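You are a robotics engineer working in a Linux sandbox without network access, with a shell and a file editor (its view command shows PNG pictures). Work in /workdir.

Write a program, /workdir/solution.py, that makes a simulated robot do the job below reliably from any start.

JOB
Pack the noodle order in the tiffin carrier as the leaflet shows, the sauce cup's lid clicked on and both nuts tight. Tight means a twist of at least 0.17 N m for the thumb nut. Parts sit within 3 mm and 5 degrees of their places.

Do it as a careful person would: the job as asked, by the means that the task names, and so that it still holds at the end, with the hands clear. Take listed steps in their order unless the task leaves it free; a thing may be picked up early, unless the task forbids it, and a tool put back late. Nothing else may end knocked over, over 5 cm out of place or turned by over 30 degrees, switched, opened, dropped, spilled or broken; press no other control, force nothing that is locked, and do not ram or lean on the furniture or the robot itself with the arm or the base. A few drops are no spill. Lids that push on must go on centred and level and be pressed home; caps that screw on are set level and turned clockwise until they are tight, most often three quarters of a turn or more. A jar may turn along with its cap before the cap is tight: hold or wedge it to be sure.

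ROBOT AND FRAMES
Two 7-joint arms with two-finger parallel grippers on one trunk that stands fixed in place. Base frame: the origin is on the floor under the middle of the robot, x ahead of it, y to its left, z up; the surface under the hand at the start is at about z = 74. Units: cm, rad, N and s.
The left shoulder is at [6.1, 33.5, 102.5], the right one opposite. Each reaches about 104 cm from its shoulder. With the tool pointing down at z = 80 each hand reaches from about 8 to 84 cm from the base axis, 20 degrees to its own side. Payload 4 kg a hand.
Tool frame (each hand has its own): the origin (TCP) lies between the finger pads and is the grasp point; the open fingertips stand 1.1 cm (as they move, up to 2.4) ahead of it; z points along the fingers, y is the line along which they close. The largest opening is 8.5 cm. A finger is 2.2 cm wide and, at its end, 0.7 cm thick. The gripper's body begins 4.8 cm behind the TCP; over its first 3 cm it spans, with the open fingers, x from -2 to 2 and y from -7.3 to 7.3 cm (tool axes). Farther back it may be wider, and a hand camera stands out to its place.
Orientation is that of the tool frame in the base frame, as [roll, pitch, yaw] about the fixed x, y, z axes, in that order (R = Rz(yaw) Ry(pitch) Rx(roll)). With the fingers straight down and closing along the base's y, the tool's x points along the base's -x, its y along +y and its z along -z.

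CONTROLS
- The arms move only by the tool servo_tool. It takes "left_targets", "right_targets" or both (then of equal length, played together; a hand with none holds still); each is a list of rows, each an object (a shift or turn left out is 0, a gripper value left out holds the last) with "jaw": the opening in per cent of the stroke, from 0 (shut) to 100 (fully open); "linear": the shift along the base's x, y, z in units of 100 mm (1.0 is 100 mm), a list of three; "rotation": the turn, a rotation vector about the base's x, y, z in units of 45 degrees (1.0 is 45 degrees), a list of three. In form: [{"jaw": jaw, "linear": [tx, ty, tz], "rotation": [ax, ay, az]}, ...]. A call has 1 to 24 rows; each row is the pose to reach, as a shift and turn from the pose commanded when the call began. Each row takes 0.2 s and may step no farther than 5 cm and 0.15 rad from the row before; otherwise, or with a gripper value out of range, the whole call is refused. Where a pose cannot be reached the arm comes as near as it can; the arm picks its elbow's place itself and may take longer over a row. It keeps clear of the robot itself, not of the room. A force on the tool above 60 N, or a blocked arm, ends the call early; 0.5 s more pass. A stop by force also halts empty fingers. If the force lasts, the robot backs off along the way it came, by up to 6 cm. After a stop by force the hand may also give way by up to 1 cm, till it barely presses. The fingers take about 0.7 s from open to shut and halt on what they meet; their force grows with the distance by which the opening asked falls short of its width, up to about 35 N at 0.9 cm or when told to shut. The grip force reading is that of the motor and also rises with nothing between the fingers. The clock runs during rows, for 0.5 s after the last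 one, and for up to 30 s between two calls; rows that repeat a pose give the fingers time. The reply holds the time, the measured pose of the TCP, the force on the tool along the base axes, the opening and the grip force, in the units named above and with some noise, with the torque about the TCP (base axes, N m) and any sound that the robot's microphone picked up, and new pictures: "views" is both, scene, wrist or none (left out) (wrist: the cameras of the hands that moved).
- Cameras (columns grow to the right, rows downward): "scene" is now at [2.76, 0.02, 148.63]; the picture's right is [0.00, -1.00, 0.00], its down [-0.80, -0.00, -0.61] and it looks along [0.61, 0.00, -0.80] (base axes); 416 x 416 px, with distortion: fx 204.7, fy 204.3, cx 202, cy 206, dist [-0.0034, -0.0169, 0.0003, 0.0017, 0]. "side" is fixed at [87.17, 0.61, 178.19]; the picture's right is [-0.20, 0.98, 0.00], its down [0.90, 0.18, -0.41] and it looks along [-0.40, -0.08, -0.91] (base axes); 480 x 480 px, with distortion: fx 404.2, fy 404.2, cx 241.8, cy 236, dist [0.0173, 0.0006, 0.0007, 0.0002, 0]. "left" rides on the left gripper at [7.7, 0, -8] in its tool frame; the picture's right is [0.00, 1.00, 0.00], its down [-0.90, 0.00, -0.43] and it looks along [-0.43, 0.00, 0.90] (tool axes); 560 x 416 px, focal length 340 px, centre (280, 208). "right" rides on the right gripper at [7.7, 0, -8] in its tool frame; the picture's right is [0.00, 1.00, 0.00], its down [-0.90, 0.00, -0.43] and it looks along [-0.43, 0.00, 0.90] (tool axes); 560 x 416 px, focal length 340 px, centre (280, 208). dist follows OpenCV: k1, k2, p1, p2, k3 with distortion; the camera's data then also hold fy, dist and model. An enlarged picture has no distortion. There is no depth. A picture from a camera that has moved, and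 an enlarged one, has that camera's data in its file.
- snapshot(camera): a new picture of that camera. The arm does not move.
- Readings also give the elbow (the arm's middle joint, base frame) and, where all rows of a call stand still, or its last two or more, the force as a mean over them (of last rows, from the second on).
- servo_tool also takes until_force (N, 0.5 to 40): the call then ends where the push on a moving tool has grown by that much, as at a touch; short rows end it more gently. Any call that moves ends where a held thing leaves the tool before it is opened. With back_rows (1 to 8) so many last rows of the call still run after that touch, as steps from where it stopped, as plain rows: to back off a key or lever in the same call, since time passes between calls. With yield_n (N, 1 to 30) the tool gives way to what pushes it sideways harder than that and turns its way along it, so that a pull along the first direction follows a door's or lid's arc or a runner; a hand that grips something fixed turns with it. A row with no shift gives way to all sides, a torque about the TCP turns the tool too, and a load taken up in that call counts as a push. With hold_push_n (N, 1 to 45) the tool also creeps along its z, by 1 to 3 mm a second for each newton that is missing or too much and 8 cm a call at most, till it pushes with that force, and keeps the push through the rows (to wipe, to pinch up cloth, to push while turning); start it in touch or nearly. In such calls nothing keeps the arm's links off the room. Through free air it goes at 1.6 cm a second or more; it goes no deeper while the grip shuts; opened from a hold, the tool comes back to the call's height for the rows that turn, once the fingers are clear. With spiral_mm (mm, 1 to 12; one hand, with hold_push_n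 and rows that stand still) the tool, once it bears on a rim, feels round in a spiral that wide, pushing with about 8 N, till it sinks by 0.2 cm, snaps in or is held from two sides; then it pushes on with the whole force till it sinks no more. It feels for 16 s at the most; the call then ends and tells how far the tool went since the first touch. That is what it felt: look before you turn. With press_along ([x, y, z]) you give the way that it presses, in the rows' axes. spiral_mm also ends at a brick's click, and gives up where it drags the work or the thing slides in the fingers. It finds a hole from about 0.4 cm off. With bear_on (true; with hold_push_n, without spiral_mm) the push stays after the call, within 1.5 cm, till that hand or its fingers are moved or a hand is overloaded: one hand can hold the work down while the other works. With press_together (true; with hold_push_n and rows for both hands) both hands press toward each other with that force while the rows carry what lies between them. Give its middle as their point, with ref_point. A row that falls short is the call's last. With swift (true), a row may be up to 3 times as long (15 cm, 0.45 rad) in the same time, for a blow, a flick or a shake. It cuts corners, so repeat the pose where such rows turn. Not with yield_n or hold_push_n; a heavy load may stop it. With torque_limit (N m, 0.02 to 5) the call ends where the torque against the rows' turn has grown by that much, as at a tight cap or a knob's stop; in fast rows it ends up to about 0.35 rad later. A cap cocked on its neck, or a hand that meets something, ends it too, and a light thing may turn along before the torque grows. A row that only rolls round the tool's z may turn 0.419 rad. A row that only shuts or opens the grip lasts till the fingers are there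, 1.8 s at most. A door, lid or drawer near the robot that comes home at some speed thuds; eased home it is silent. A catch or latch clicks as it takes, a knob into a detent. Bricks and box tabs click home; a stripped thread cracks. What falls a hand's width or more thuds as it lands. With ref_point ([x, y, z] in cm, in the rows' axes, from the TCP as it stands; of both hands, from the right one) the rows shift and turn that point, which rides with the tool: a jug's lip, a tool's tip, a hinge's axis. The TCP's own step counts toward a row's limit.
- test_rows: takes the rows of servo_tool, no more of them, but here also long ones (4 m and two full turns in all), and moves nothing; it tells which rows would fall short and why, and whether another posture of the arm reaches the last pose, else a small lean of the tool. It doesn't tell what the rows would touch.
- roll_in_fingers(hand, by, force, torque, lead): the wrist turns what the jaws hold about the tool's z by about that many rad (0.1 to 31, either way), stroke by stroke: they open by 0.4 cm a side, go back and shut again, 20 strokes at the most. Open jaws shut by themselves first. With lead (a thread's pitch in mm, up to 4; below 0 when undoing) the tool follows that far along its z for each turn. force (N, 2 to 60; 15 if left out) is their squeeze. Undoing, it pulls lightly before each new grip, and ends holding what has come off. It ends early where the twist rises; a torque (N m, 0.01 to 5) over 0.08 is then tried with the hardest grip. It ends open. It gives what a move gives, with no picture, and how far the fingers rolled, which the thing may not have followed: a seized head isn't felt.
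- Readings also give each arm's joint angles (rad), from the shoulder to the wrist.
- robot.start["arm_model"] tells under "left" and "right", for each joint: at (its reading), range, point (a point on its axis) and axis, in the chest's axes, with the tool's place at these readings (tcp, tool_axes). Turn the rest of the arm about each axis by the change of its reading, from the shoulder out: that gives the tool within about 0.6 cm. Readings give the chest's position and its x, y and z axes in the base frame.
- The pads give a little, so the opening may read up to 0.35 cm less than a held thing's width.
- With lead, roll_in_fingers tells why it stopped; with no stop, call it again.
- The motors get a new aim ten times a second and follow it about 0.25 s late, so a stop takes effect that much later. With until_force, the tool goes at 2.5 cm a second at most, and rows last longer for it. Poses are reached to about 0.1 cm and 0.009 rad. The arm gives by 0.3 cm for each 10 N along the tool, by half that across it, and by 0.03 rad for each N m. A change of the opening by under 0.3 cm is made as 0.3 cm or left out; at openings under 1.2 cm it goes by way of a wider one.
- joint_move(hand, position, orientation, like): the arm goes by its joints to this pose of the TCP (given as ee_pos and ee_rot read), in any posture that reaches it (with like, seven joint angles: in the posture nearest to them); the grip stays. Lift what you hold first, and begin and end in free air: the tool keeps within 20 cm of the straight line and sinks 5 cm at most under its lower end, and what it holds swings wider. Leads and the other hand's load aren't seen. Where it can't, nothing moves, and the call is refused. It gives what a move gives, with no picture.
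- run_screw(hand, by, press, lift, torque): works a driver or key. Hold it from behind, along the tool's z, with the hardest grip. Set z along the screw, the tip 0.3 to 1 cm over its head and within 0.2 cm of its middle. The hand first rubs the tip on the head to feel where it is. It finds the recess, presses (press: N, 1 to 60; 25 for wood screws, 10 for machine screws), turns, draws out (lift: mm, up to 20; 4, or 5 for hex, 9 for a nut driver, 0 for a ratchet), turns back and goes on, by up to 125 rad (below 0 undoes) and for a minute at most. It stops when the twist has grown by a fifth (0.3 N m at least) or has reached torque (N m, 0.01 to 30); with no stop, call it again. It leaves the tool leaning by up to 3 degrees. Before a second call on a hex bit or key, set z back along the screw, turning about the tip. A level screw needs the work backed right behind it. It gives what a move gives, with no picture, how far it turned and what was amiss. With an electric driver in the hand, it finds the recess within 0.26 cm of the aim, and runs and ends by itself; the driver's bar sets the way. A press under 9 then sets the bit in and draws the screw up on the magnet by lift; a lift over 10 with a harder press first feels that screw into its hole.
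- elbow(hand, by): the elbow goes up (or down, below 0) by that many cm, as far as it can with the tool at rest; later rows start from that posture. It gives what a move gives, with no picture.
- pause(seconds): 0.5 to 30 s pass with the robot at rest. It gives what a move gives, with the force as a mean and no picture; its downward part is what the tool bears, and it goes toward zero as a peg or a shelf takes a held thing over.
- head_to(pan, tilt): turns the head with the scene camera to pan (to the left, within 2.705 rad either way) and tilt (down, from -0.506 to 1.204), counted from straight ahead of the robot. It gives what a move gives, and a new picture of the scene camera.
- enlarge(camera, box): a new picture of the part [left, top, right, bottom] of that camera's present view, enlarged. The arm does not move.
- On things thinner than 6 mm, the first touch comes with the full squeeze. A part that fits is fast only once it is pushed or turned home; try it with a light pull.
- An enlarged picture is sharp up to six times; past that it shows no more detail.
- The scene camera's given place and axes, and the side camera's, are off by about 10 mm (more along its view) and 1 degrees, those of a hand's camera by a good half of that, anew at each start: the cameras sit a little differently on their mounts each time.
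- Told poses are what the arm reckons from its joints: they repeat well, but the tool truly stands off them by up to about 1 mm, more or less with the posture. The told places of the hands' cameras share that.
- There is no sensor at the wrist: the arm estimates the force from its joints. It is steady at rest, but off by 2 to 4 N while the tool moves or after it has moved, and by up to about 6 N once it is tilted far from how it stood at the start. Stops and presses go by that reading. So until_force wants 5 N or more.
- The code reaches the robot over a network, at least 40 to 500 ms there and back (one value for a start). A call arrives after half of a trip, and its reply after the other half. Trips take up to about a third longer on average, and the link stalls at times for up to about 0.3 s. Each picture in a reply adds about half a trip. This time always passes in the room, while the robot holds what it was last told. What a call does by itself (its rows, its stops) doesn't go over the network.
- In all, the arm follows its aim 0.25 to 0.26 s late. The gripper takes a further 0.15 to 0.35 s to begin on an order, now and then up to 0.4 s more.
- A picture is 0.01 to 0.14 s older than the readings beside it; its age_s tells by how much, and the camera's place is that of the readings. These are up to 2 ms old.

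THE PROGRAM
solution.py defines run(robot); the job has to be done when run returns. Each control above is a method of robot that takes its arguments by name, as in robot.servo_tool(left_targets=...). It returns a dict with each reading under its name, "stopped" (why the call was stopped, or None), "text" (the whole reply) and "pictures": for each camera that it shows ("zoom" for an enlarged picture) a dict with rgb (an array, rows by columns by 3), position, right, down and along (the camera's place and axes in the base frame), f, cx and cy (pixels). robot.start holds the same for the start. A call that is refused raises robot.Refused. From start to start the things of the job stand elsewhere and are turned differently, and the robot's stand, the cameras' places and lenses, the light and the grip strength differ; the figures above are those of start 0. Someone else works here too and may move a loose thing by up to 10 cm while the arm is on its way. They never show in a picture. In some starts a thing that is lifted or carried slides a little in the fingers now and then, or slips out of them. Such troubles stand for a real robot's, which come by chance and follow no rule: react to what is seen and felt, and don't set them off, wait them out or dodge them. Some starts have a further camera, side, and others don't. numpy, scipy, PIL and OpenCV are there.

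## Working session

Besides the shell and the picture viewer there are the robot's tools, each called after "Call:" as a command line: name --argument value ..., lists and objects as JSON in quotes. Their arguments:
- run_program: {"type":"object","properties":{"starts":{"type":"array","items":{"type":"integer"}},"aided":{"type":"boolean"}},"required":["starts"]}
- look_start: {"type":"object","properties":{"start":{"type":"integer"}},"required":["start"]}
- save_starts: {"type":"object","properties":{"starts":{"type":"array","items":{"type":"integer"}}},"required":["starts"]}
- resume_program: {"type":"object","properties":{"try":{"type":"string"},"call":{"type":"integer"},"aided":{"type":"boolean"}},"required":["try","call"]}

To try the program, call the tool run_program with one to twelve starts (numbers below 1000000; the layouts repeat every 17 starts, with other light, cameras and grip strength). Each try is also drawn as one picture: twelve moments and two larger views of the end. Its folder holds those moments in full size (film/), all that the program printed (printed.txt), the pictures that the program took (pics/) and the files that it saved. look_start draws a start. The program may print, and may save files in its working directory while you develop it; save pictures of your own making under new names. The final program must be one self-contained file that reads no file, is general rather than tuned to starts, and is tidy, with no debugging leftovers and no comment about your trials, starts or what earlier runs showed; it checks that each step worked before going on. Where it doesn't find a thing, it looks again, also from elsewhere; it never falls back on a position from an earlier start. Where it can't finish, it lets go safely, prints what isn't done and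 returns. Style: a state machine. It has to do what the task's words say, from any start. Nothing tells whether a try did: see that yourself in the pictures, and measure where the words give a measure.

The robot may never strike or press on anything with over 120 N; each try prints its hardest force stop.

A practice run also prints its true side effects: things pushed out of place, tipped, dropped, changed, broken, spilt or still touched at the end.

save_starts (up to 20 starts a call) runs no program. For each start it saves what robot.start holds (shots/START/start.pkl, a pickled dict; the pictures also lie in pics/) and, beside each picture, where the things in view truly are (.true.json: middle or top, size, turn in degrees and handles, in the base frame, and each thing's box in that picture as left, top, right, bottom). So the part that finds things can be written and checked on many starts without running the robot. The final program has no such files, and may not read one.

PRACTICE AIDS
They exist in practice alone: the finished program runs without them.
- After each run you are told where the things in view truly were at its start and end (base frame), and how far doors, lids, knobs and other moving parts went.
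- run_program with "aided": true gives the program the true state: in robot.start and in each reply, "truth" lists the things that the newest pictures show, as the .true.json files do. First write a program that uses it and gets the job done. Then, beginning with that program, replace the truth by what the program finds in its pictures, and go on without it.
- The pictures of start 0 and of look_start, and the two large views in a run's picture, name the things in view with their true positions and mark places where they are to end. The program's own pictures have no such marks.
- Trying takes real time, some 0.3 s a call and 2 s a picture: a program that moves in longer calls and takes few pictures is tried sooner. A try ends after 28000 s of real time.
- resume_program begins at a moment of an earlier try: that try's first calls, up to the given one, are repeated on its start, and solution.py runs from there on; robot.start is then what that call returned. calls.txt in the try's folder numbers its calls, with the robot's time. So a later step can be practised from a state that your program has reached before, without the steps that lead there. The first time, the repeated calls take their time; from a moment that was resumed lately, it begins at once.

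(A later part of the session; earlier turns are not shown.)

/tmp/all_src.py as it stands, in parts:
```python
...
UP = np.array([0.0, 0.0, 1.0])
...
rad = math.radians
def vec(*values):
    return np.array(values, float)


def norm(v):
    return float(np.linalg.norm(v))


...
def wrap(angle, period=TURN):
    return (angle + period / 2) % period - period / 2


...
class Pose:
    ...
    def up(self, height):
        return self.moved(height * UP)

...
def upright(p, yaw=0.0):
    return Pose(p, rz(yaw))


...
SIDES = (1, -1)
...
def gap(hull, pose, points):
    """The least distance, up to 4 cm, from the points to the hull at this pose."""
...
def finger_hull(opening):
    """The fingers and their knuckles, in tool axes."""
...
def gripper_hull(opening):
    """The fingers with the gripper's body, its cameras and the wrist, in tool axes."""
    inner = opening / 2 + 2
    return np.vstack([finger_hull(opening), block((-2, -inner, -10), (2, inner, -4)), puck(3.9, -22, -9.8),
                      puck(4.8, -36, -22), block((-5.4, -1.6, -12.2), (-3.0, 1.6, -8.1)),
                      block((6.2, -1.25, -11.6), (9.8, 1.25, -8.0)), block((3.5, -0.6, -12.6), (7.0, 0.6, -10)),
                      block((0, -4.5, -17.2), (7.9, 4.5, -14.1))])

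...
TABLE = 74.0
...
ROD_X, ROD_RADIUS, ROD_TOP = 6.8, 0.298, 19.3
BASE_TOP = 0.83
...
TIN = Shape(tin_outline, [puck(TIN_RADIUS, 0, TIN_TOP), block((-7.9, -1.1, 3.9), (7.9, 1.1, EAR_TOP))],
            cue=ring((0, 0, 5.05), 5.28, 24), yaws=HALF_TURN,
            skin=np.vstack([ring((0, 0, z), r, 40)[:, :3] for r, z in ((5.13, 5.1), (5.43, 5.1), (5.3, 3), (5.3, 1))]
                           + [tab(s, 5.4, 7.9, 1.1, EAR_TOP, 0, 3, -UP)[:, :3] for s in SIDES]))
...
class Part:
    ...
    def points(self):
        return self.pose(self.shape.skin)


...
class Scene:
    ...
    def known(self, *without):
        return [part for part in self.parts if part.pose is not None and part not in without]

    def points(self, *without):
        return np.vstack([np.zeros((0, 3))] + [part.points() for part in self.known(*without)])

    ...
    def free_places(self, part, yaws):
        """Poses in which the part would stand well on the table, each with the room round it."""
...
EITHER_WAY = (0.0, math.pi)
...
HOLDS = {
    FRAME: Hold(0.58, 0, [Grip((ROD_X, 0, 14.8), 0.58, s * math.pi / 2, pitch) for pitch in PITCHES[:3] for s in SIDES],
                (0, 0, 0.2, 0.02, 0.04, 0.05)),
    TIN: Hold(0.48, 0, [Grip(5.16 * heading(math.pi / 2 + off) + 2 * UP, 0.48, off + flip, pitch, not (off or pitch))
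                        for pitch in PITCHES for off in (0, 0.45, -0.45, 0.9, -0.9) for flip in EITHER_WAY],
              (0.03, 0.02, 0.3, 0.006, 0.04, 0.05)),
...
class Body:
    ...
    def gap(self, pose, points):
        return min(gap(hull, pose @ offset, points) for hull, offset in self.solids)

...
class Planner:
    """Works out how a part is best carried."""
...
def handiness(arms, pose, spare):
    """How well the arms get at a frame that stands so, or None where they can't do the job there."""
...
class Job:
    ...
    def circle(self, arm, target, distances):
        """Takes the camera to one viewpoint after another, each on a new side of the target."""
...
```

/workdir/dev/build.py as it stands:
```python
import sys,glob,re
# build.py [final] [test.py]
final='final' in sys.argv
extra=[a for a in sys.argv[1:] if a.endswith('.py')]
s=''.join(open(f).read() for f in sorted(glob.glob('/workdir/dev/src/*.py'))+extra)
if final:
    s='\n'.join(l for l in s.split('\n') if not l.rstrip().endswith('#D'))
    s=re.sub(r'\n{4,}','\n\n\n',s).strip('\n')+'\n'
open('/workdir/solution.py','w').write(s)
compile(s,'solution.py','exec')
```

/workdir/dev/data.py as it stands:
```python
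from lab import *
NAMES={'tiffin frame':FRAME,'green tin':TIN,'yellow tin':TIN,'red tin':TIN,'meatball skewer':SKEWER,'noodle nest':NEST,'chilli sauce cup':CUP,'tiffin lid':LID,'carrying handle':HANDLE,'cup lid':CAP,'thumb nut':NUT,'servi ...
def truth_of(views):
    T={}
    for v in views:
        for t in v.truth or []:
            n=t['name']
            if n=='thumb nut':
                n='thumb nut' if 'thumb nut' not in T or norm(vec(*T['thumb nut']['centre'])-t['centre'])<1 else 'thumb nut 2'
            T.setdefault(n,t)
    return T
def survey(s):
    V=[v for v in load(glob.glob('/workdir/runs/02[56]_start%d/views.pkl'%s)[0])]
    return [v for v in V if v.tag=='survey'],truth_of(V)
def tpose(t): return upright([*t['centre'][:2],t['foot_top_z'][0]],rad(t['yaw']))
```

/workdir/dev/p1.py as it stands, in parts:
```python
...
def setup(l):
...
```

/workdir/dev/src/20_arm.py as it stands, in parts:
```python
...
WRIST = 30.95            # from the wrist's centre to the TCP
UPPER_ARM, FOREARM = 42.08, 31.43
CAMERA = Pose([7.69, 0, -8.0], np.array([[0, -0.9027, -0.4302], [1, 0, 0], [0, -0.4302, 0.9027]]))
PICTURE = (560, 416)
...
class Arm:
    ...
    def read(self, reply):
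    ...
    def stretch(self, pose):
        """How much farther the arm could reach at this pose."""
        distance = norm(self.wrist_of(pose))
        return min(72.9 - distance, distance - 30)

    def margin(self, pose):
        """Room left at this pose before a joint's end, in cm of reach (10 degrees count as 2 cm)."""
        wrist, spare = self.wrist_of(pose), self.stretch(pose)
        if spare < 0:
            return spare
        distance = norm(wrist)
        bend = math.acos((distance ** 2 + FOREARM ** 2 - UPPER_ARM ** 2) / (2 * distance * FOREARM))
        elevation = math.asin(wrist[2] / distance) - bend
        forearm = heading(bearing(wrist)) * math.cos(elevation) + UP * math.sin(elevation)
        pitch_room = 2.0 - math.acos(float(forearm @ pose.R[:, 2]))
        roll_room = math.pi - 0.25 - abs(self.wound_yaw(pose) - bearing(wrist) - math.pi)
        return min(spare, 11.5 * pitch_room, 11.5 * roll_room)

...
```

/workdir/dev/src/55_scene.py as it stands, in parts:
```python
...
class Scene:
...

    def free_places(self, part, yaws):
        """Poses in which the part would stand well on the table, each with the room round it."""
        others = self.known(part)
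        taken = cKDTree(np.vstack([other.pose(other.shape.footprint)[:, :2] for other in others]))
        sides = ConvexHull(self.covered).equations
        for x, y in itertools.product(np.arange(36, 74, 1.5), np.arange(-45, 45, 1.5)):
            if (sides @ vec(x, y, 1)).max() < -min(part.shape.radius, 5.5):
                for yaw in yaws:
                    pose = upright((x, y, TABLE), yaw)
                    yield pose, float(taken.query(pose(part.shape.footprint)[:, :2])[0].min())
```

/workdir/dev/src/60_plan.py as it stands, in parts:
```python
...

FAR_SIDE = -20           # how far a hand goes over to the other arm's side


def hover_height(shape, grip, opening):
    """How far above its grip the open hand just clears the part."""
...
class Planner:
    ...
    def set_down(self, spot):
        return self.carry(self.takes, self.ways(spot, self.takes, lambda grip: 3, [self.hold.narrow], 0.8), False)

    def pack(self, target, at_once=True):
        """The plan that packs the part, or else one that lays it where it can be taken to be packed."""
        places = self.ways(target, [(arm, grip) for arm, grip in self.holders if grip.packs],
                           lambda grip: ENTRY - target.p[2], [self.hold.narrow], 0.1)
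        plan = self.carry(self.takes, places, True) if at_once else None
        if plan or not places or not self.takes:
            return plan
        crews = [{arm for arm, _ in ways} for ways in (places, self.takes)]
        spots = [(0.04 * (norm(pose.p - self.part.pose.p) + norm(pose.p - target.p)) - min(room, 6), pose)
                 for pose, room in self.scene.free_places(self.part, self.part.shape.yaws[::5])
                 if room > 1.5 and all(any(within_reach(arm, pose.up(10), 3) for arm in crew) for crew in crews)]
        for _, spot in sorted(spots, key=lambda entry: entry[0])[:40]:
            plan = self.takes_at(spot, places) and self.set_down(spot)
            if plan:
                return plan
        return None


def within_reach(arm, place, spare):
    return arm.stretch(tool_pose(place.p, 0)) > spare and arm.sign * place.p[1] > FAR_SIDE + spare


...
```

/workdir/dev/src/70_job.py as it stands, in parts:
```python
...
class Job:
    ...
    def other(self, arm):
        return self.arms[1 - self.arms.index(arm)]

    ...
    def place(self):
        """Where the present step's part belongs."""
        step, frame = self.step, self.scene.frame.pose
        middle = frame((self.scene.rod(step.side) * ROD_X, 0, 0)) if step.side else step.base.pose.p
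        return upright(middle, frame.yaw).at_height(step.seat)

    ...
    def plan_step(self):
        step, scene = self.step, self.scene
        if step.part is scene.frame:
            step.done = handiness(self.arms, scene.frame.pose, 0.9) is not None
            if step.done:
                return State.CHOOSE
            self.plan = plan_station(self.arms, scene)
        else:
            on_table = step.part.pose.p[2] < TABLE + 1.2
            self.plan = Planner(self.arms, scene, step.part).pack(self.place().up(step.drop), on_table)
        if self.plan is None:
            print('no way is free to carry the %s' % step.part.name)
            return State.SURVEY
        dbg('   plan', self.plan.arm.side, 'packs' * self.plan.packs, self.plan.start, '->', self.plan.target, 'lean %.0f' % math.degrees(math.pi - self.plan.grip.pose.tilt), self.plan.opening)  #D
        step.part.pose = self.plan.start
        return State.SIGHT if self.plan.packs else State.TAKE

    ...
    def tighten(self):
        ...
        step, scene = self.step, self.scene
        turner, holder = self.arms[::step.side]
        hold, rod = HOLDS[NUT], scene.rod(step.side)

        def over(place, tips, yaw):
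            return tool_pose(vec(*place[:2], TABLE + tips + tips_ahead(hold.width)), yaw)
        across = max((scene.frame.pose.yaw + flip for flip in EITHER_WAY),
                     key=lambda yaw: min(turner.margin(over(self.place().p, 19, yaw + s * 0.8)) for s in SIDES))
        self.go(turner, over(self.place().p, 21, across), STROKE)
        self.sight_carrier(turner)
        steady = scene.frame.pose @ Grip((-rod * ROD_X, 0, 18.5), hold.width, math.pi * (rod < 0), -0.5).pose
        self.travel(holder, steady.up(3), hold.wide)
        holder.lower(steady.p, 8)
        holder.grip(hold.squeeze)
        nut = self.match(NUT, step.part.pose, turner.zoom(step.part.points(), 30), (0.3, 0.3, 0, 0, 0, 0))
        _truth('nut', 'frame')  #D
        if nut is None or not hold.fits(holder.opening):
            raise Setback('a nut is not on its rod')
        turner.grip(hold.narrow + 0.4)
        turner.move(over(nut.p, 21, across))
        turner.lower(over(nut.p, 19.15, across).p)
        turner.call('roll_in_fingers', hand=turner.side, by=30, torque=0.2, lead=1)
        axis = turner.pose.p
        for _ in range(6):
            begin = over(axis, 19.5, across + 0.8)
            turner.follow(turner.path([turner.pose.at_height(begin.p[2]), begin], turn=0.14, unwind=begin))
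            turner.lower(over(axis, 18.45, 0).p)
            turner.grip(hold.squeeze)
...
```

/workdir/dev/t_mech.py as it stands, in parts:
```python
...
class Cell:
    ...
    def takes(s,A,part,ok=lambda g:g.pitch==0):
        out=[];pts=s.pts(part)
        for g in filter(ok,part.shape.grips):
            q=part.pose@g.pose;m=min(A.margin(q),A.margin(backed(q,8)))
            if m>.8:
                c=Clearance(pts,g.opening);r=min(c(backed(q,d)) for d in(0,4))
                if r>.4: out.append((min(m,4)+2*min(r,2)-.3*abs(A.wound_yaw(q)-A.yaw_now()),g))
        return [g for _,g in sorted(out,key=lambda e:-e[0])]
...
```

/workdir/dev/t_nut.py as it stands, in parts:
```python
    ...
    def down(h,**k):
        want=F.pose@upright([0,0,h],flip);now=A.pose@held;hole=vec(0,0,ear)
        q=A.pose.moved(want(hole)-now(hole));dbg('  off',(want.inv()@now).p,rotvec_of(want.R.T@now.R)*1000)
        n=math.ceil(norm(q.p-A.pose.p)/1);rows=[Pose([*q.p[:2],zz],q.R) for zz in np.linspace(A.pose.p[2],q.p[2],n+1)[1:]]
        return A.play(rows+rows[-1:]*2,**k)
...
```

```bash
cd /workdir/dev; cat > p2.py <<'E'
from p1 import *
J=setup(2);S=J.scene
R_=[(room,pose,handiness(J.arms,pose,1.6),handiness(J.arms,pose,.9)) for pose,room in S.free_places(S.frame,np.radians((90,75,105))) if abs(pose.p[1])<12 and room>.2 and pose.p[0]<70]
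for r in sorted(R_,key=lambda e:-e[0])[:25]: print(r)
P=Planner(J.arms,S,S.frame);print([(a.side,g.pose,w) for (a,g),w in P.takes.items()])
im=np.full((700,1000,3),255,np.uint8)
for p in S.known():
    for q in p.pose(p.shape.footprint): cv2.circle(im,(int(500-q[1]*9),int(700-(q[0]-30)*9)),2,(0,0,0),-1)
for r in R_: cv2.circle(im,(int(500-r[1].p[1]*9),int(700-(r[1].p[0]-30)*9)),3,(0,0,255),-1)
cv2.imwrite('../pics/m.png',im)
E
python3 p2.py
```

```text
(3.908518737365106, <67.50 -9.00 74.00 yaw 105.0 tilt 0.0>, None, None)
(3.828813075862393, <67.50 -10.50 74.00 yaw 90.0 tilt 0.0>, None, None)
(3.649363177763472, <67.50 -10.50 74.00 yaw 105.0 tilt 0.0>, None, None)
(3.610149114283953, <69.00 -9.00 74.00 yaw 105.0 tilt 0.0>, None, None)
(3.2915432515208374, <67.50 -9.00 74.00 yaw 90.0 tilt 0.0>, None, None)
(3.0512522811440865, <69.00 -10.50 74.00 yaw 105.0 tilt 0.0>, None, None)
(2.9483515650708, <67.50 -7.50 74.00 yaw 105.0 tilt 0.0>, None, None)
(2.947785810745371, <66.00 -10.50 74.00 yaw 75.0 tilt 0.0>, None, None)
(2.9240832833563792, <66.00 -10.50 74.00 yaw 105.0 tilt 0.0>, None, None)
(2.8966486377394043, <67.50 -10.50 74.00 yaw 75.0 tilt 0.0>, None, None)
(2.8851226525228366, <66.00 -10.50 74.00 yaw 90.0 tilt 0.0>, None, None)
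(2.6761323346212373, <69.00 -10.50 74.00 yaw 90.0 tilt 0.0>, None, None)
(2.5514527273156484, <66.00 -9.00 74.00 yaw 75.0 tilt 0.0>, None, None)
(2.523228057926824, <66.00 -9.00 74.00 yaw 105.0 tilt 0.0>, None, None)
(2.4906924055693254, <69.00 -10.50 74.00 yaw 75.0 tilt 0.0>, None, None)
(2.4652194394158715, <66.00 -9.00 74.00 yaw 90.0 tilt 0.0>, None, None)
(2.2948483611581145, <67.50 -7.50 74.00 yaw 90.0 tilt 0.0>, None, None)
(2.1903879111162374, <69.00 -7.50 74.00 yaw 105.0 tilt 0.0>, None, None)
(2.1551922579517786, <66.00 -7.50 74.00 yaw 75.0 tilt 0.0>, None, None)
(2.089560861893367, <66.00 -7.50 74.00 yaw 105.0 tilt 0.0>, None, None)
(2.0525203581276705, <66.00 -7.50 74.00 yaw 90.0 tilt 0.0>, None, None)
(1.8265080561395954, <69.00 -9.00 74.00 yaw 90.0 tilt 0.0>, None, None)
(1.6840662639856951, <67.50 -6.00 74.00 yaw 105.0 tilt 0.0>, None, None)
(1.668781014079343, <66.00 -6.00 74.00 yaw 90.0 tilt 0.0>, None, None)
(1.6515520095290979, <67.50 -9.00 74.00 yaw 75.0 tilt 0.0>, None, None)
[('right', <6.80 0.00 17.24 yaw -90.0 tilt 180.0>, (0.410555201355121, <73.50 -10.90 74.00 yaw 161.0 tilt 0.0>, 2.88)), ('right', <6.80 0.00 17.24 yaw 90.0 tilt 180.0>, (0.510038968718798, <73.50 -10.90 74.00 yaw 161.0 tilt 0.0>, 2.88)), ('right', <6.80 0.23 17.47 yaw -90.0 tilt 159.9>, (0.185877565337396, <73.50 -10.90 74.00 yaw 161.0 tilt 0.0>, 2.88)), ('right', <6.80 0.23 17.47 yaw 90.0 tilt 159.9>, (0.2853613327010729, <73.50 -10.90 74.00 yaw 161.0 tilt 0.0>, 2.88))]
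```

View /workdir/pics/m.png

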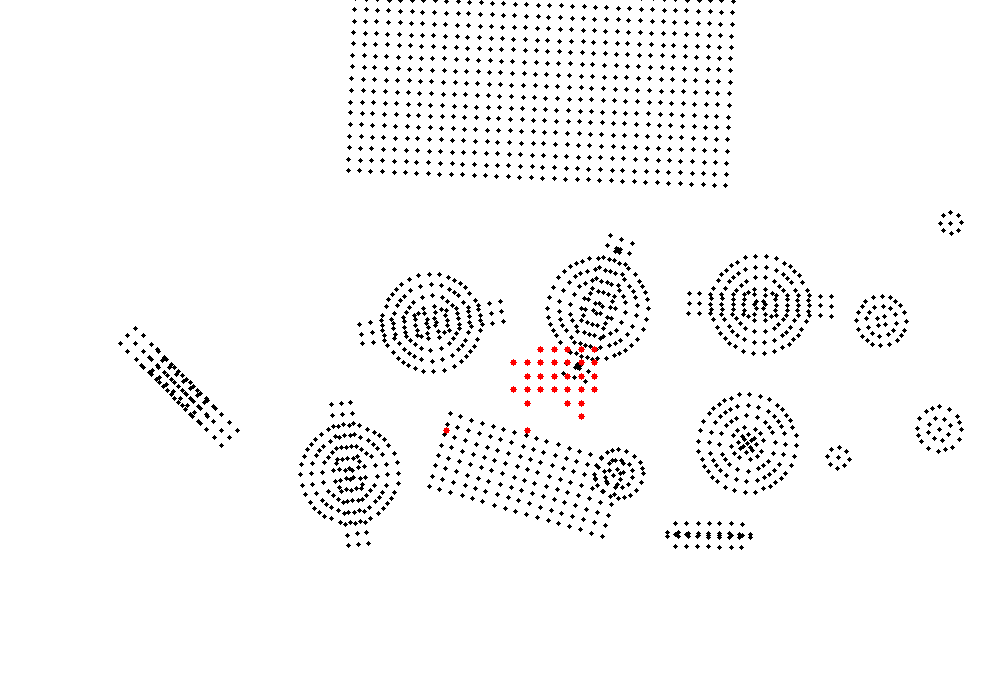

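```bash
cd /workdir/dev; python3 - <<'E'
p='/workdir/dev/src/55_scene.py';s=open(p).read()
a=s.index("    def free_places(")
s=s[:a]+'''    def rooms(self, part, poses):
        """How much room the part would have round it in each of these poses; none where the table may end."""
        taken = cKDTree(np.vstack([other.pose(other.shape.footprint)[:, :2] for other in self.known(part)]))
        sides, inset = ConvexHull(self.covered).equations, min(part.shape.radius, 5.5)
        return [float(taken.query(pose(part.shape.footprint)[:, :2])[0].min())
                if (sides @ vec(*pose.p[:2], 1)).max() < -inset else 0.0 for pose in poses]
'''
open(p,'w').write(s)
p='/workdir/dev/src/60_plan.py';s=open(p).read()
a=s.index("        crews = [");b=s.index("        for _, spot in sorted(spots")
s=s[:a]+'''        crews = [{arm for arm, _ in ways} for ways in (places, self.takes)]
        spots = [pose for pose in table_grid(72, 45, 1.5, self.part.shape.yaws[::5])
                 if all(any(arm.spare(pose.p + 10 * UP) > 3 for arm in crew) for crew in crews)]
        spots = [(0.04 * (norm(pose.p - self.part.pose.p) + norm(pose.p - target.p)) - min(room, 6), pose)
                 for pose, room in zip(spots, self.scene.rooms(self.part, spots)) if room > 1.5]
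'''+s[b:]
a=s.index("def within_reach")
s=s[:a]+'''def table_grid(depth, width, spacing, yaws):
    return [upright((x, y, TABLE), yaw) for x in np.arange(38, depth, spacing)
            for y in np.arange(-width, width, spacing) for yaw in yaws]


def handiness(arms, scene, pose, least):
    """How well the arms get at a frame that stands so, or None where they can't do the job there."""
    rods = sorted((pose((s * ROD_X, 0, 23.3)) for s in SIDES), key=lambda point: -point[1])
    spots = rods + [pose.p + 27.5 * UP, pose.p + vec(-5, 0, 25)]
    spare = np.array([[arm.spare(spot) for spot in spots] for arm in arms])
    needed = min(spare[0, 0], spare[1, 1], spare[:, 2].max())
    askew = abs(wrap(pose.yaw - math.pi / 2, math.pi))
    if needed < least or askew > rad(32):
        return None
    shares = [np.mean([arm.sign * part.pose.p[1] > 0 for part in scene.known()]) for arm in arms]
    return min(needed, 2.5) + float(shares @ np.clip(spare, 0, 2).sum(1)) - askew


def plan_station(arms, scene):
    """The plan that sets the frame where both arms get at it best."""
    frame = scene.frame
    rated = [(handiness(arms, scene, pose, 1.05), pose) for pose in table_grid(68, 12, 0.7, np.radians((75, 90, 105)))]
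    rated = [(rating, pose) for rating, pose in rated if rating is not None]
    stations = [(rating + 2 * min(room, 1.5) + 0.4 * min(room, 5) - 0.03 * norm(pose.p - frame.pose.p), pose)
                for (rating, pose), room in zip(rated, scene.rooms(frame, [pose for _, pose in rated])) if room > 0.7]
    planner = Planner(arms, scene, frame)
    for _, station in sorted(stations, key=lambda entry: -entry[0])[:40]:
        plan = planner.set_down(station)
        if plan:
            return plan
    return None
'''
s=s.replace("FAR_SIDE = -20           # how far a hand goes over to the other arm's side\n\n\n","")
open(p,'w').write(s)
p='/workdir/dev/src/20_arm.py';s=open(p).read()
s=s.replace('''    def margin(self, pose):''','''    def spare(self, point):
        """How much farther the arm could reach with its TCP at this point and the fingers down."""
        return min(REACH - math.dist(point + WRIST * UP, self.shoulder), self.sign * point[1] - FAR_SIDE)

    def margin(self, pose):''').replace("min(72.9 - distance","min(REACH - distance").replace("UPPER_ARM, FOREARM = 42.08, 31.43\n","UPPER_ARM, FOREARM, REACH = 42.08, 31.43, 72.9\nFAR_SIDE = -20           # how far a hand goes over to the other arm's side\n")
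open(p,'w').write(s)
p='/workdir/dev/src/70_job.py';s=open(p).read()
s=s.replace("handiness(self.arms, scene.frame.pose, 0.9)","handiness(self.arms, scene, scene.frame.pose, 0.85)").replace("over(self.place().p, 21, across)","over(self.place().p, 20.7, across)").replace("over(nut.p, 21, across)","over(nut.p, 20.7, across)")
open(p,'w').write(s)
E
python3 p1.py 0 1 2 3 4 5 6 7 8 > /tmp/a.txt 2>&1 & python3 p1.py 9 10 11 12 13 14 15 16 > /tmp/b.txt 2>&1; wait; cat /tmp/a.txt /tmp/b.txt
```

```text
0 fram:l>(57,4,105) gree:l skew:l yell:r nood:r red:l sauc:r cup:r tiff:r hand:l firs:r seco:r rows [413, 468]
1 gree:l skew:r yell:r nood:r red:l sauc:r cup:r tiff:r hand:l20 firs:r seco:r rows [300, 522]
2 fram:r>(65,-7,105) gree:r skew:r yell:r nood:r red:r20>(71,-24,135) red:r sauc:r cup:r tiff:r hand:l20 firs:r20>(71,-32,0) firs:r seco:r rows [144, 725]
3 fram:r>(58,-3,75) gree:l skew:l yell:r nood:r red:l sauc:r cup:r tiff:r hand:l firs:r seco:r rows [320, 444]
4 fram:l>(58,-1,90) gree:l skew:l yell:r nood:r red:l sauc:r cup:r tiff:r hand:l firs:r seco:r rows [372, 451]
5 fram:r>(63,-6,105) gree:l skew:r yell:r nood:r red:l sauc:r cup:r32>(71,-21,30) cup:r tiff:r hand:l20 firs:r seco:r rows [288, 561]
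6 gree:l skew:l yell:r nood:r red:l sauc:r cup:r tiff:r hand:l firs:r20>(56,10,165) firs:l seco:r rows [423, 459]
7 fram:r>(58,-2,90) gree:l skew:r yell:r nood:r red:l sauc:r cup:r tiff:r hand:l firs:r seco:r20>(71,-36,0) seco:r rows [301, 640]
8 fram:l>(56,5,105) gree:l skew:r yell:r nood:r red:l sauc:r cup:r tiff:r hand:l firs:r seco:r rows [317, 489]
9 gree:l skew:l yell:r nood:r red:l sauc:r cup:r20>(65,-21,0) cup:r tiff:r hand:l firs:r seco:r rows [366, 470]
10 fram:r>(62,-5,90) gree:l skew:r yell:r nood:r red:l sauc:r cup:r tiff:r hand:l20 firs:r20>(71,-24,0) firs:r seco:r rows [323, 574]
11 fram:r>(58,-1,90) gree:l skew:r yell:r nood:r red:l sauc:r cup:r tiff:r hand:l firs:r seco:r rows [298, 599]
12 fram:r>(63,-6,90) gree:r skew:r yell:r nood:r red:l sauc:r cup:r tiff:r hand:l20 firs:r20>(71,-30,0) firs:r seco:r20>(71,-28,0) seco:r rows [203, 762]
13 gree:l skew:r yell:r nood:r red:l sauc:r cup:r tiff:r hand:l firs:r seco:r20>(70,-12,90) seco:r rows [359, 535]
14 gree:l skew:r yell:r nood:l>(59,9,165) nood:r red:l sauc:r cup:r tiff:r hand:r firs:r seco:r20>(71,-34,0) seco:r rows [260, 600]
15 fram:r>(58,-2,90) gree:l skew:l yell:r nood:r red:l sauc:r cup:r tiff:r hand:l firs:r seco:r20>(70,-21,0) seco:r rows [401, 550]
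no way is free to carry the green tin
16 fram:l>(63,-5,105) NOWAY green tin rows [78, 10]
```

```bash
cd /workdir/dev; cat > p2.py <<'E'
from p1 import *
J=setup(16);S=J.scene
print([(p.name,p.pose) for p in S.known()])
rated=[(handiness(J.arms,S,p,1.05),p) for p in table_grid(68,12,.7,np.radians((75,90,105)))];rated=[r for r in rated if r[0] is not None]
rooms=S.rooms(S.frame,[p for _,p in rated])
st=sorted([(r+2*min(m,1.5)+.4*min(m,5),r,m,p) for (r,p),m in zip(rated,rooms) if m>.7],key=lambda e:-e[0]);print(len(st))
g=S.tins[0];H=HOLDS[TIN];hull=gripper_hull(H.narrow)
for e in st[:12]+st[12::15]:
    S.frame.pose=e[3];pts=S.points(g)
    o=[(a.side[0],round(min(a.margin(t),a.margin(t.up(19.8))),1),round(gap(hull,t,pts),2)) for a in J.arms for gr in H.grips if gr.packs for f in EITHER_WAY for t in [e[3]@upright((0,0,.83),f)@gr.pose] if min(a.margin(t),a.margin(t.up(19.8)))>.5]
    print('%.1f %.1f %.1f'%e[:3],e[3],o)
E
python3 p2.py
```

```text
[('tiffin lid', <52.50 -22.50 74.00 yaw -85.0 tilt 0.0>), ('green tin', <48.70 20.50 74.00 yaw -101.0 tilt 0.0>), ('yellow tin', <69.10 -19.40 74.00 yaw 13.0 tilt 0.0>), ('red tin', <66.50 20.60 74.00 yaw -70.0 tilt 0.0>), ('frame', <68.00 -0.90 74.00 yaw -77.0 tilt 0.0>), ('leaflet', <93.10 -0.80 74.00 yaw 12.0 tilt 0.0>), ('handle', <57.50 34.70 74.00 yaw 16.0 tilt 0.0>), ('sauce cup', <48.20 -41.10 74.00 yaw 71.0 tilt 0.0>), ('cup lid', <60.10 -34.70 74.00 yaw -70.0 tilt 0.0>), ('noodle nest', <53.90 -5.10 74.73 yaw -171.0 tilt 0.0>), ('skewer', <43.60 -1.60 74.00 yaw -80.0 tilt 0.0>), ('first nut', <61.90 -42.80 74.00 yaw -166.0 tilt 0.0>), ('second nut', <70.50 -34.70 74.00 yaw 45.0 tilt 0.0>), ('board', <51.60 -3.60 74.00 yaw -91.0 tilt 0.0>)]
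105
12.1 9.2 1.2 <63.20 -5.00 74.00 yaw 105.0 tilt 0.0> [('l', 1.7, -0.15), ('l', 1.7, -0.15), ('r', 6.5, -0.15), ('r', 6.5, -0.15)]
12.0 8.3 1.8 <63.90 -5.00 74.00 yaw 105.0 tilt 0.0> [('l', 1.2, 0.34), ('l', 1.2, 0.34), ('r', 6.3, 0.34), ('r', 6.3, 0.34)]
12.0 9.4 1.1 <63.20 -5.70 74.00 yaw 105.0 tilt 0.0> [('l', 1.3, -0.06), ('l', 1.3, -0.06), ('r', 6.6, -0.06), ('r', 6.6, -0.06)]
11.9 8.7 1.3 <63.20 -6.40 74.00 yaw 90.0 tilt 0.0> [('l', 1.8, -0.15), ('l', 1.8, -0.15), ('r', 6.5, -0.15), ('r', 6.5, -0.15)]
11.8 8.9 1.2 <63.20 -4.30 74.00 yaw 105.0 tilt 0.0> [('l', 2.1, -0.15), ('l', 2.1, -0.15), ('r', 6.4, -0.15), ('r', 6.4, -0.15)]
11.6 8.9 1.2 <63.20 -5.70 74.00 yaw 90.0 tilt 0.0> [('l', 2.2, -0.15), ('l', 2.2, -0.15), ('r', 6.4, -0.15), ('r', 6.4, -0.15)]
11.6 8.6 1.2 <63.20 -5.00 74.00 yaw 90.0 tilt 0.0> [('l', 2.6, -0.15), ('l', 2.6, -0.15), ('r', 6.3, -0.15), ('r', 6.3, -0.15)]
11.5 8.2 1.4 <63.20 -3.60 74.00 yaw 105.0 tilt 0.0> [('l', 2.5, -0.15), ('l', 2.5, -0.15), ('r', 6.3, -0.15), ('r', 6.3, -0.15)]
11.4 8.8 1.1 <63.90 -5.70 74.00 yaw 105.0 tilt 0.0> [('l', 0.8, 0.45), ('l', 0.8, 0.45), ('r', 6.4, 0.45), ('r', 6.4, 0.45)]
11.3 9.3 0.8 <63.20 -6.40 74.00 yaw 105.0 tilt 0.0> [('l', 0.9, 0.34), ('l', 0.9, 0.34), ('r', 6.6, 0.34), ('r', 6.6, 0.34)]
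11.3 7.6 1.9 <63.90 -4.30 74.00 yaw 105.0 tilt 0.0> [('l', 1.6, 0.11), ('l', 1.6, 0.11), ('r', 6.2, 0.11), ('r', 6.2, 0.11)]
11.2 7.4 1.9 <63.90 -5.00 74.00 yaw 90.0 tilt 0.0> [('l', 2.0, 0.13), ('l', 2.0, 0.13), ('r', 6.1, 0.13), ('r', 6.1, 0.13)]
11.1 7.7 1.4 <63.90 -5.70 74.00 yaw 90.0 tilt 0.0> [('l', 1.7, 0.13), ('l', 1.7, 0.13), ('r', 6.2, 0.13), ('r', 6.2, 0.13)]
10.2 6.6 1.7 <63.20 -2.20 74.00 yaw 105.0 tilt 0.0> [('l', 3.2, -0.13), ('l', 3.2, -0.13), ('r', 6.1, -0.13), ('r', 6.1, -0.13)]
9.8 7.5 1.0 <63.90 -6.40 74.00 yaw 90.0 tilt 0.0> [('l', 1.3, 0.16), ('l', 1.3, 0.16), ('r', 6.3, 0.16), ('r', 6.3, 0.16)]
9.4 7.1 1.0 <62.50 5.50 74.00 yaw 75.0 tilt 0.0> [('l', 6.7, 0.45), ('l', 6.7, 0.45), ('r', 1.9, 0.45), ('r', 1.9, 0.45)]
9.1 7.1 0.8 <62.50 -2.20 74.00 yaw 90.0 tilt 0.0> [('l', 4.6, -0.15), ('l', 4.6, -0.15), ('r', 6.1, -0.15), ('r', 6.1, -0.15)]
8.7 5.7 1.3 <62.50 1.30 74.00 yaw 90.0 tilt 0.0> [('l', 5.9, 0.45), ('l', 5.9, 0.45), ('r', 5.0, 0.45), ('r', 5.0, 0.45)]
7.8 5.2 1.1 <63.90 6.20 74.00 yaw 90.0 tilt 0.0> [('l', 6.3, 0.45), ('l', 6.3, 0.45), ('r', 1.4, 0.45), ('r', 1.4, 0.45)]
```

```bash
cd /workdir/dev; python3 - <<'E'
p='/workdir/dev/src/60_plan.py';s=open(p).read()
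a=s.index("def handiness(")
s=s[:a]+'''class Stations:
    """Rates the places where the frame might stand while it is packed."""

    def __init__(self, arms, scene):
        self.arms, self.scene = arms, scene
        self.points = scene.points(scene.frame, scene.tins[0])
        self.fingers = finger_hull(HOLDS[TIN].narrow)
        self.shares = vec(*(np.mean([arm.sign * part.pose.p[1] > 0 for part in scene.known()]) for arm in arms))

    def rating(self, pose, least):
        """How well the arms get at a frame that stands so, or None where they have less to spare than this."""
        askew = wrap(pose.yaw - math.pi / 2, math.pi)
        pose = upright(pose.p, math.pi / 2 + askew)
        first_tin = pose @ HOLDS[TIN].grips[0].pose.up(BASE_TOP)
        spots = pose([(ROD_X, 0, 23.3), (-ROD_X, 0, 23.3), (0, 0, 27.5), (0, 5.2, 25)])
        spare = np.array([[arm.spare(spot) for spot in spots] for arm in self.arms])
        needed = min(spare[0, 0], spare[1, 1], spare[:, 2].max())
        if needed < least or abs(askew) > rad(32):
            return None
        room = gap(self.fingers, first_tin, self.points)
        if room < least - 0.4:
            return None
        return min(needed, 2.5) + min(room, 1.5) + float(self.shares @ np.clip(spare, 0, 2).sum(1)) - abs(askew)

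    def suits(self):
        return self.rating(self.scene.frame.pose, 0.85) is not None

    def plan(self):
        """The plan that sets the frame at the best of them."""
        frame = self.scene.frame
        rated = [(self.rating(pose, 1.1), pose) for pose in table_grid(68, 12, 0.7, np.radians((75, 90, 105)))]
        rated = [(rating, pose) for rating, pose in rated if rating is not None]
        rooms = self.scene.rooms(frame, [pose for _, pose in rated])
        stations = [(rating + 2 * min(room, 1.5) + 0.4 * min(room, 5) - 0.03 * norm(pose.p - frame.pose.p), pose)
                    for (rating, pose), room in zip(rated, rooms) if room > 0.7]
        planner = Planner(self.arms, self.scene, frame)
        plans = (planner.set_down(pose) for _, pose in sorted(stations, key=lambda entry: -entry[0])[:40])
        return next(filter(None, plans), None)
'''
open(p,'w').write(s)
p='/workdir/dev/src/70_job.py';s=open(p).read()
s=s.replace('''            step.done = handiness(self.arms, scene, scene.frame.pose, 0.85) is not None
''','''            stations = Stations(self.arms, scene)
            step.done = stations.suits()
''').replace("plan_station(self.arms, scene)","stations.plan()")
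open(p,'w').write(s)
E
python3 p1.py 0 1 2 3 4 5 6 7 8 > /tmp/a.txt 2>&1 & python3 p1.py 9 10 11 12 13 14 15 16 > /tmp/b.txt 2>&1; wait; cat /tmp/a.txt /tmp/b.txt; python3 build.py
```

```text
0 fram:l>(57,4,105) gree:l skew:l yell:r nood:r red:l sauc:r cup:r tiff:r hand:l firs:r seco:r rows [413, 468]
1 gree:l skew:r yell:r nood:r red:l sauc:r cup:r tiff:r hand:l20 firs:r seco:r rows [300, 522]
2 fram:r>(65,-7,105) gree:r skew:r yell:r nood:r red:r20>(71,-24,135) red:r sauc:r cup:r tiff:r hand:l20 firs:r20>(71,-32,0) firs:r seco:r rows [144, 728]
3 fram:r>(58,-3,75) gree:l skew:l yell:r nood:r red:l sauc:r cup:r tiff:r hand:l firs:r seco:r rows [320, 444]
4 fram:l>(58,-1,90) gree:l skew:l yell:r nood:r red:l sauc:r cup:r tiff:r hand:l firs:r seco:r rows [372, 451]
5 fram:r>(63,-6,90) gree:l skew:r yell:r nood:r red:l sauc:r cup:r32>(71,-20,60) cup:r tiff:r hand:l20 firs:r seco:r rows [286, 601]
6 gree:l skew:l yell:r nood:r red:l sauc:r cup:r tiff:r hand:l firs:r20>(56,10,165) firs:l seco:r rows [423, 459]
7 fram:r>(58,-2,90) gree:l skew:r yell:r nood:r red:l sauc:r cup:r tiff:r hand:l firs:r seco:r20>(71,-36,0) seco:r rows [301, 640]
8 fram:l>(56,5,105) gree:l skew:r yell:r nood:r red:l sauc:r cup:r tiff:r hand:l firs:r seco:r rows [317, 489]
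9 gree:l skew:l yell:r nood:r red:l sauc:r cup:r20>(65,-21,0) cup:r tiff:r hand:l firs:r seco:r rows [366, 470]
10 fram:r>(62,-5,90) gree:l skew:r yell:r nood:r red:l sauc:r cup:r tiff:r hand:l20 firs:r20>(71,-24,0) firs:r seco:r rows [323, 574]
11 fram:r>(58,-1,90) gree:l skew:r yell:r nood:r red:l sauc:r cup:r tiff:r hand:l firs:r seco:r rows [298, 599]
12 fram:r>(63,-6,90) gree:r skew:r yell:r nood:r red:l sauc:r cup:r tiff:r hand:l20 firs:r20>(71,-30,0) firs:r seco:r20>(71,-28,0) seco:r rows [203, 762]
13 gree:l skew:r yell:r nood:r red:l sauc:r cup:r tiff:r hand:l firs:r seco:r20>(70,-12,90) seco:r rows [359, 535]
14 gree:l skew:r yell:r nood:l>(59,9,165) nood:r red:l sauc:r cup:r tiff:r hand:r firs:r seco:r20>(71,-34,0) seco:r rows [260, 600]
15 fram:r>(58,-2,90) gree:l skew:l yell:r nood:r red:l sauc:r cup:r tiff:r hand:l firs:r seco:r20>(70,-21,0) seco:r rows [401, 550]
16 fram:l>(63,5,90) gree:l skew:l yell:r nood:l red:l sauc:r>(53,15,105) sauc:l cup:r>(53,16,15) cup:l tiff:r20 hand:l firs:r>(54,15,105) firs:l seco:r rows [756, 455]
```

```bash
cd /workdir; ls; ls dev dev/src; wc -l dev/src/*
```

```text
dev
pics
runs
shots
solution.py
start0
dev:
G.pkl
G2.pkl
G_cam.pkl
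G_ee.pkl
G_eepos.pkl
base.py
build.py
c1.py
c2.py
c3.py
c4.py
c5.py
col.py
d1.py
data.py
dims.py
g1.py
g2.py
g3.py
g4.py
g5.py
grip1.py
kin.py
lab.py
lay.py
lay2.py
layouts.pkl
leaf.py
lg.sh
m1.py
mont.py
mounts.pkl
mounts2.pkl
mounts3.pkl
off.py
p1.py
p2.py
src
src_old
t_cal.py
t_data.py
t_mech.py
t_n2.py
t_nut.py
t_q.py
tab.py
v1.py
vw.py

dev/src:
05_debug.py
10_math.py
15_hull.py
20_arm.py
25_outline.py
30_view.py
35_mount.py
40_parts.py
50_find.py
55_scene.py
60_plan.py
70_job.py
   23 dev/src/05_debug.py
  115 dev/src/10_math.py
   77 dev/src/15_hull.py
  211 dev/src/20_arm.py
   66 dev/src/25_outline.py
  205 dev/src/30_view.py
   64 dev/src/35_mount.py
  186 dev/src/40_parts.py
   77 dev/src/50_find.py
   89 dev/src/55_scene.py
  241 dev/src/60_plan.py
  594 dev/src/70_job.py
 1948 total
```

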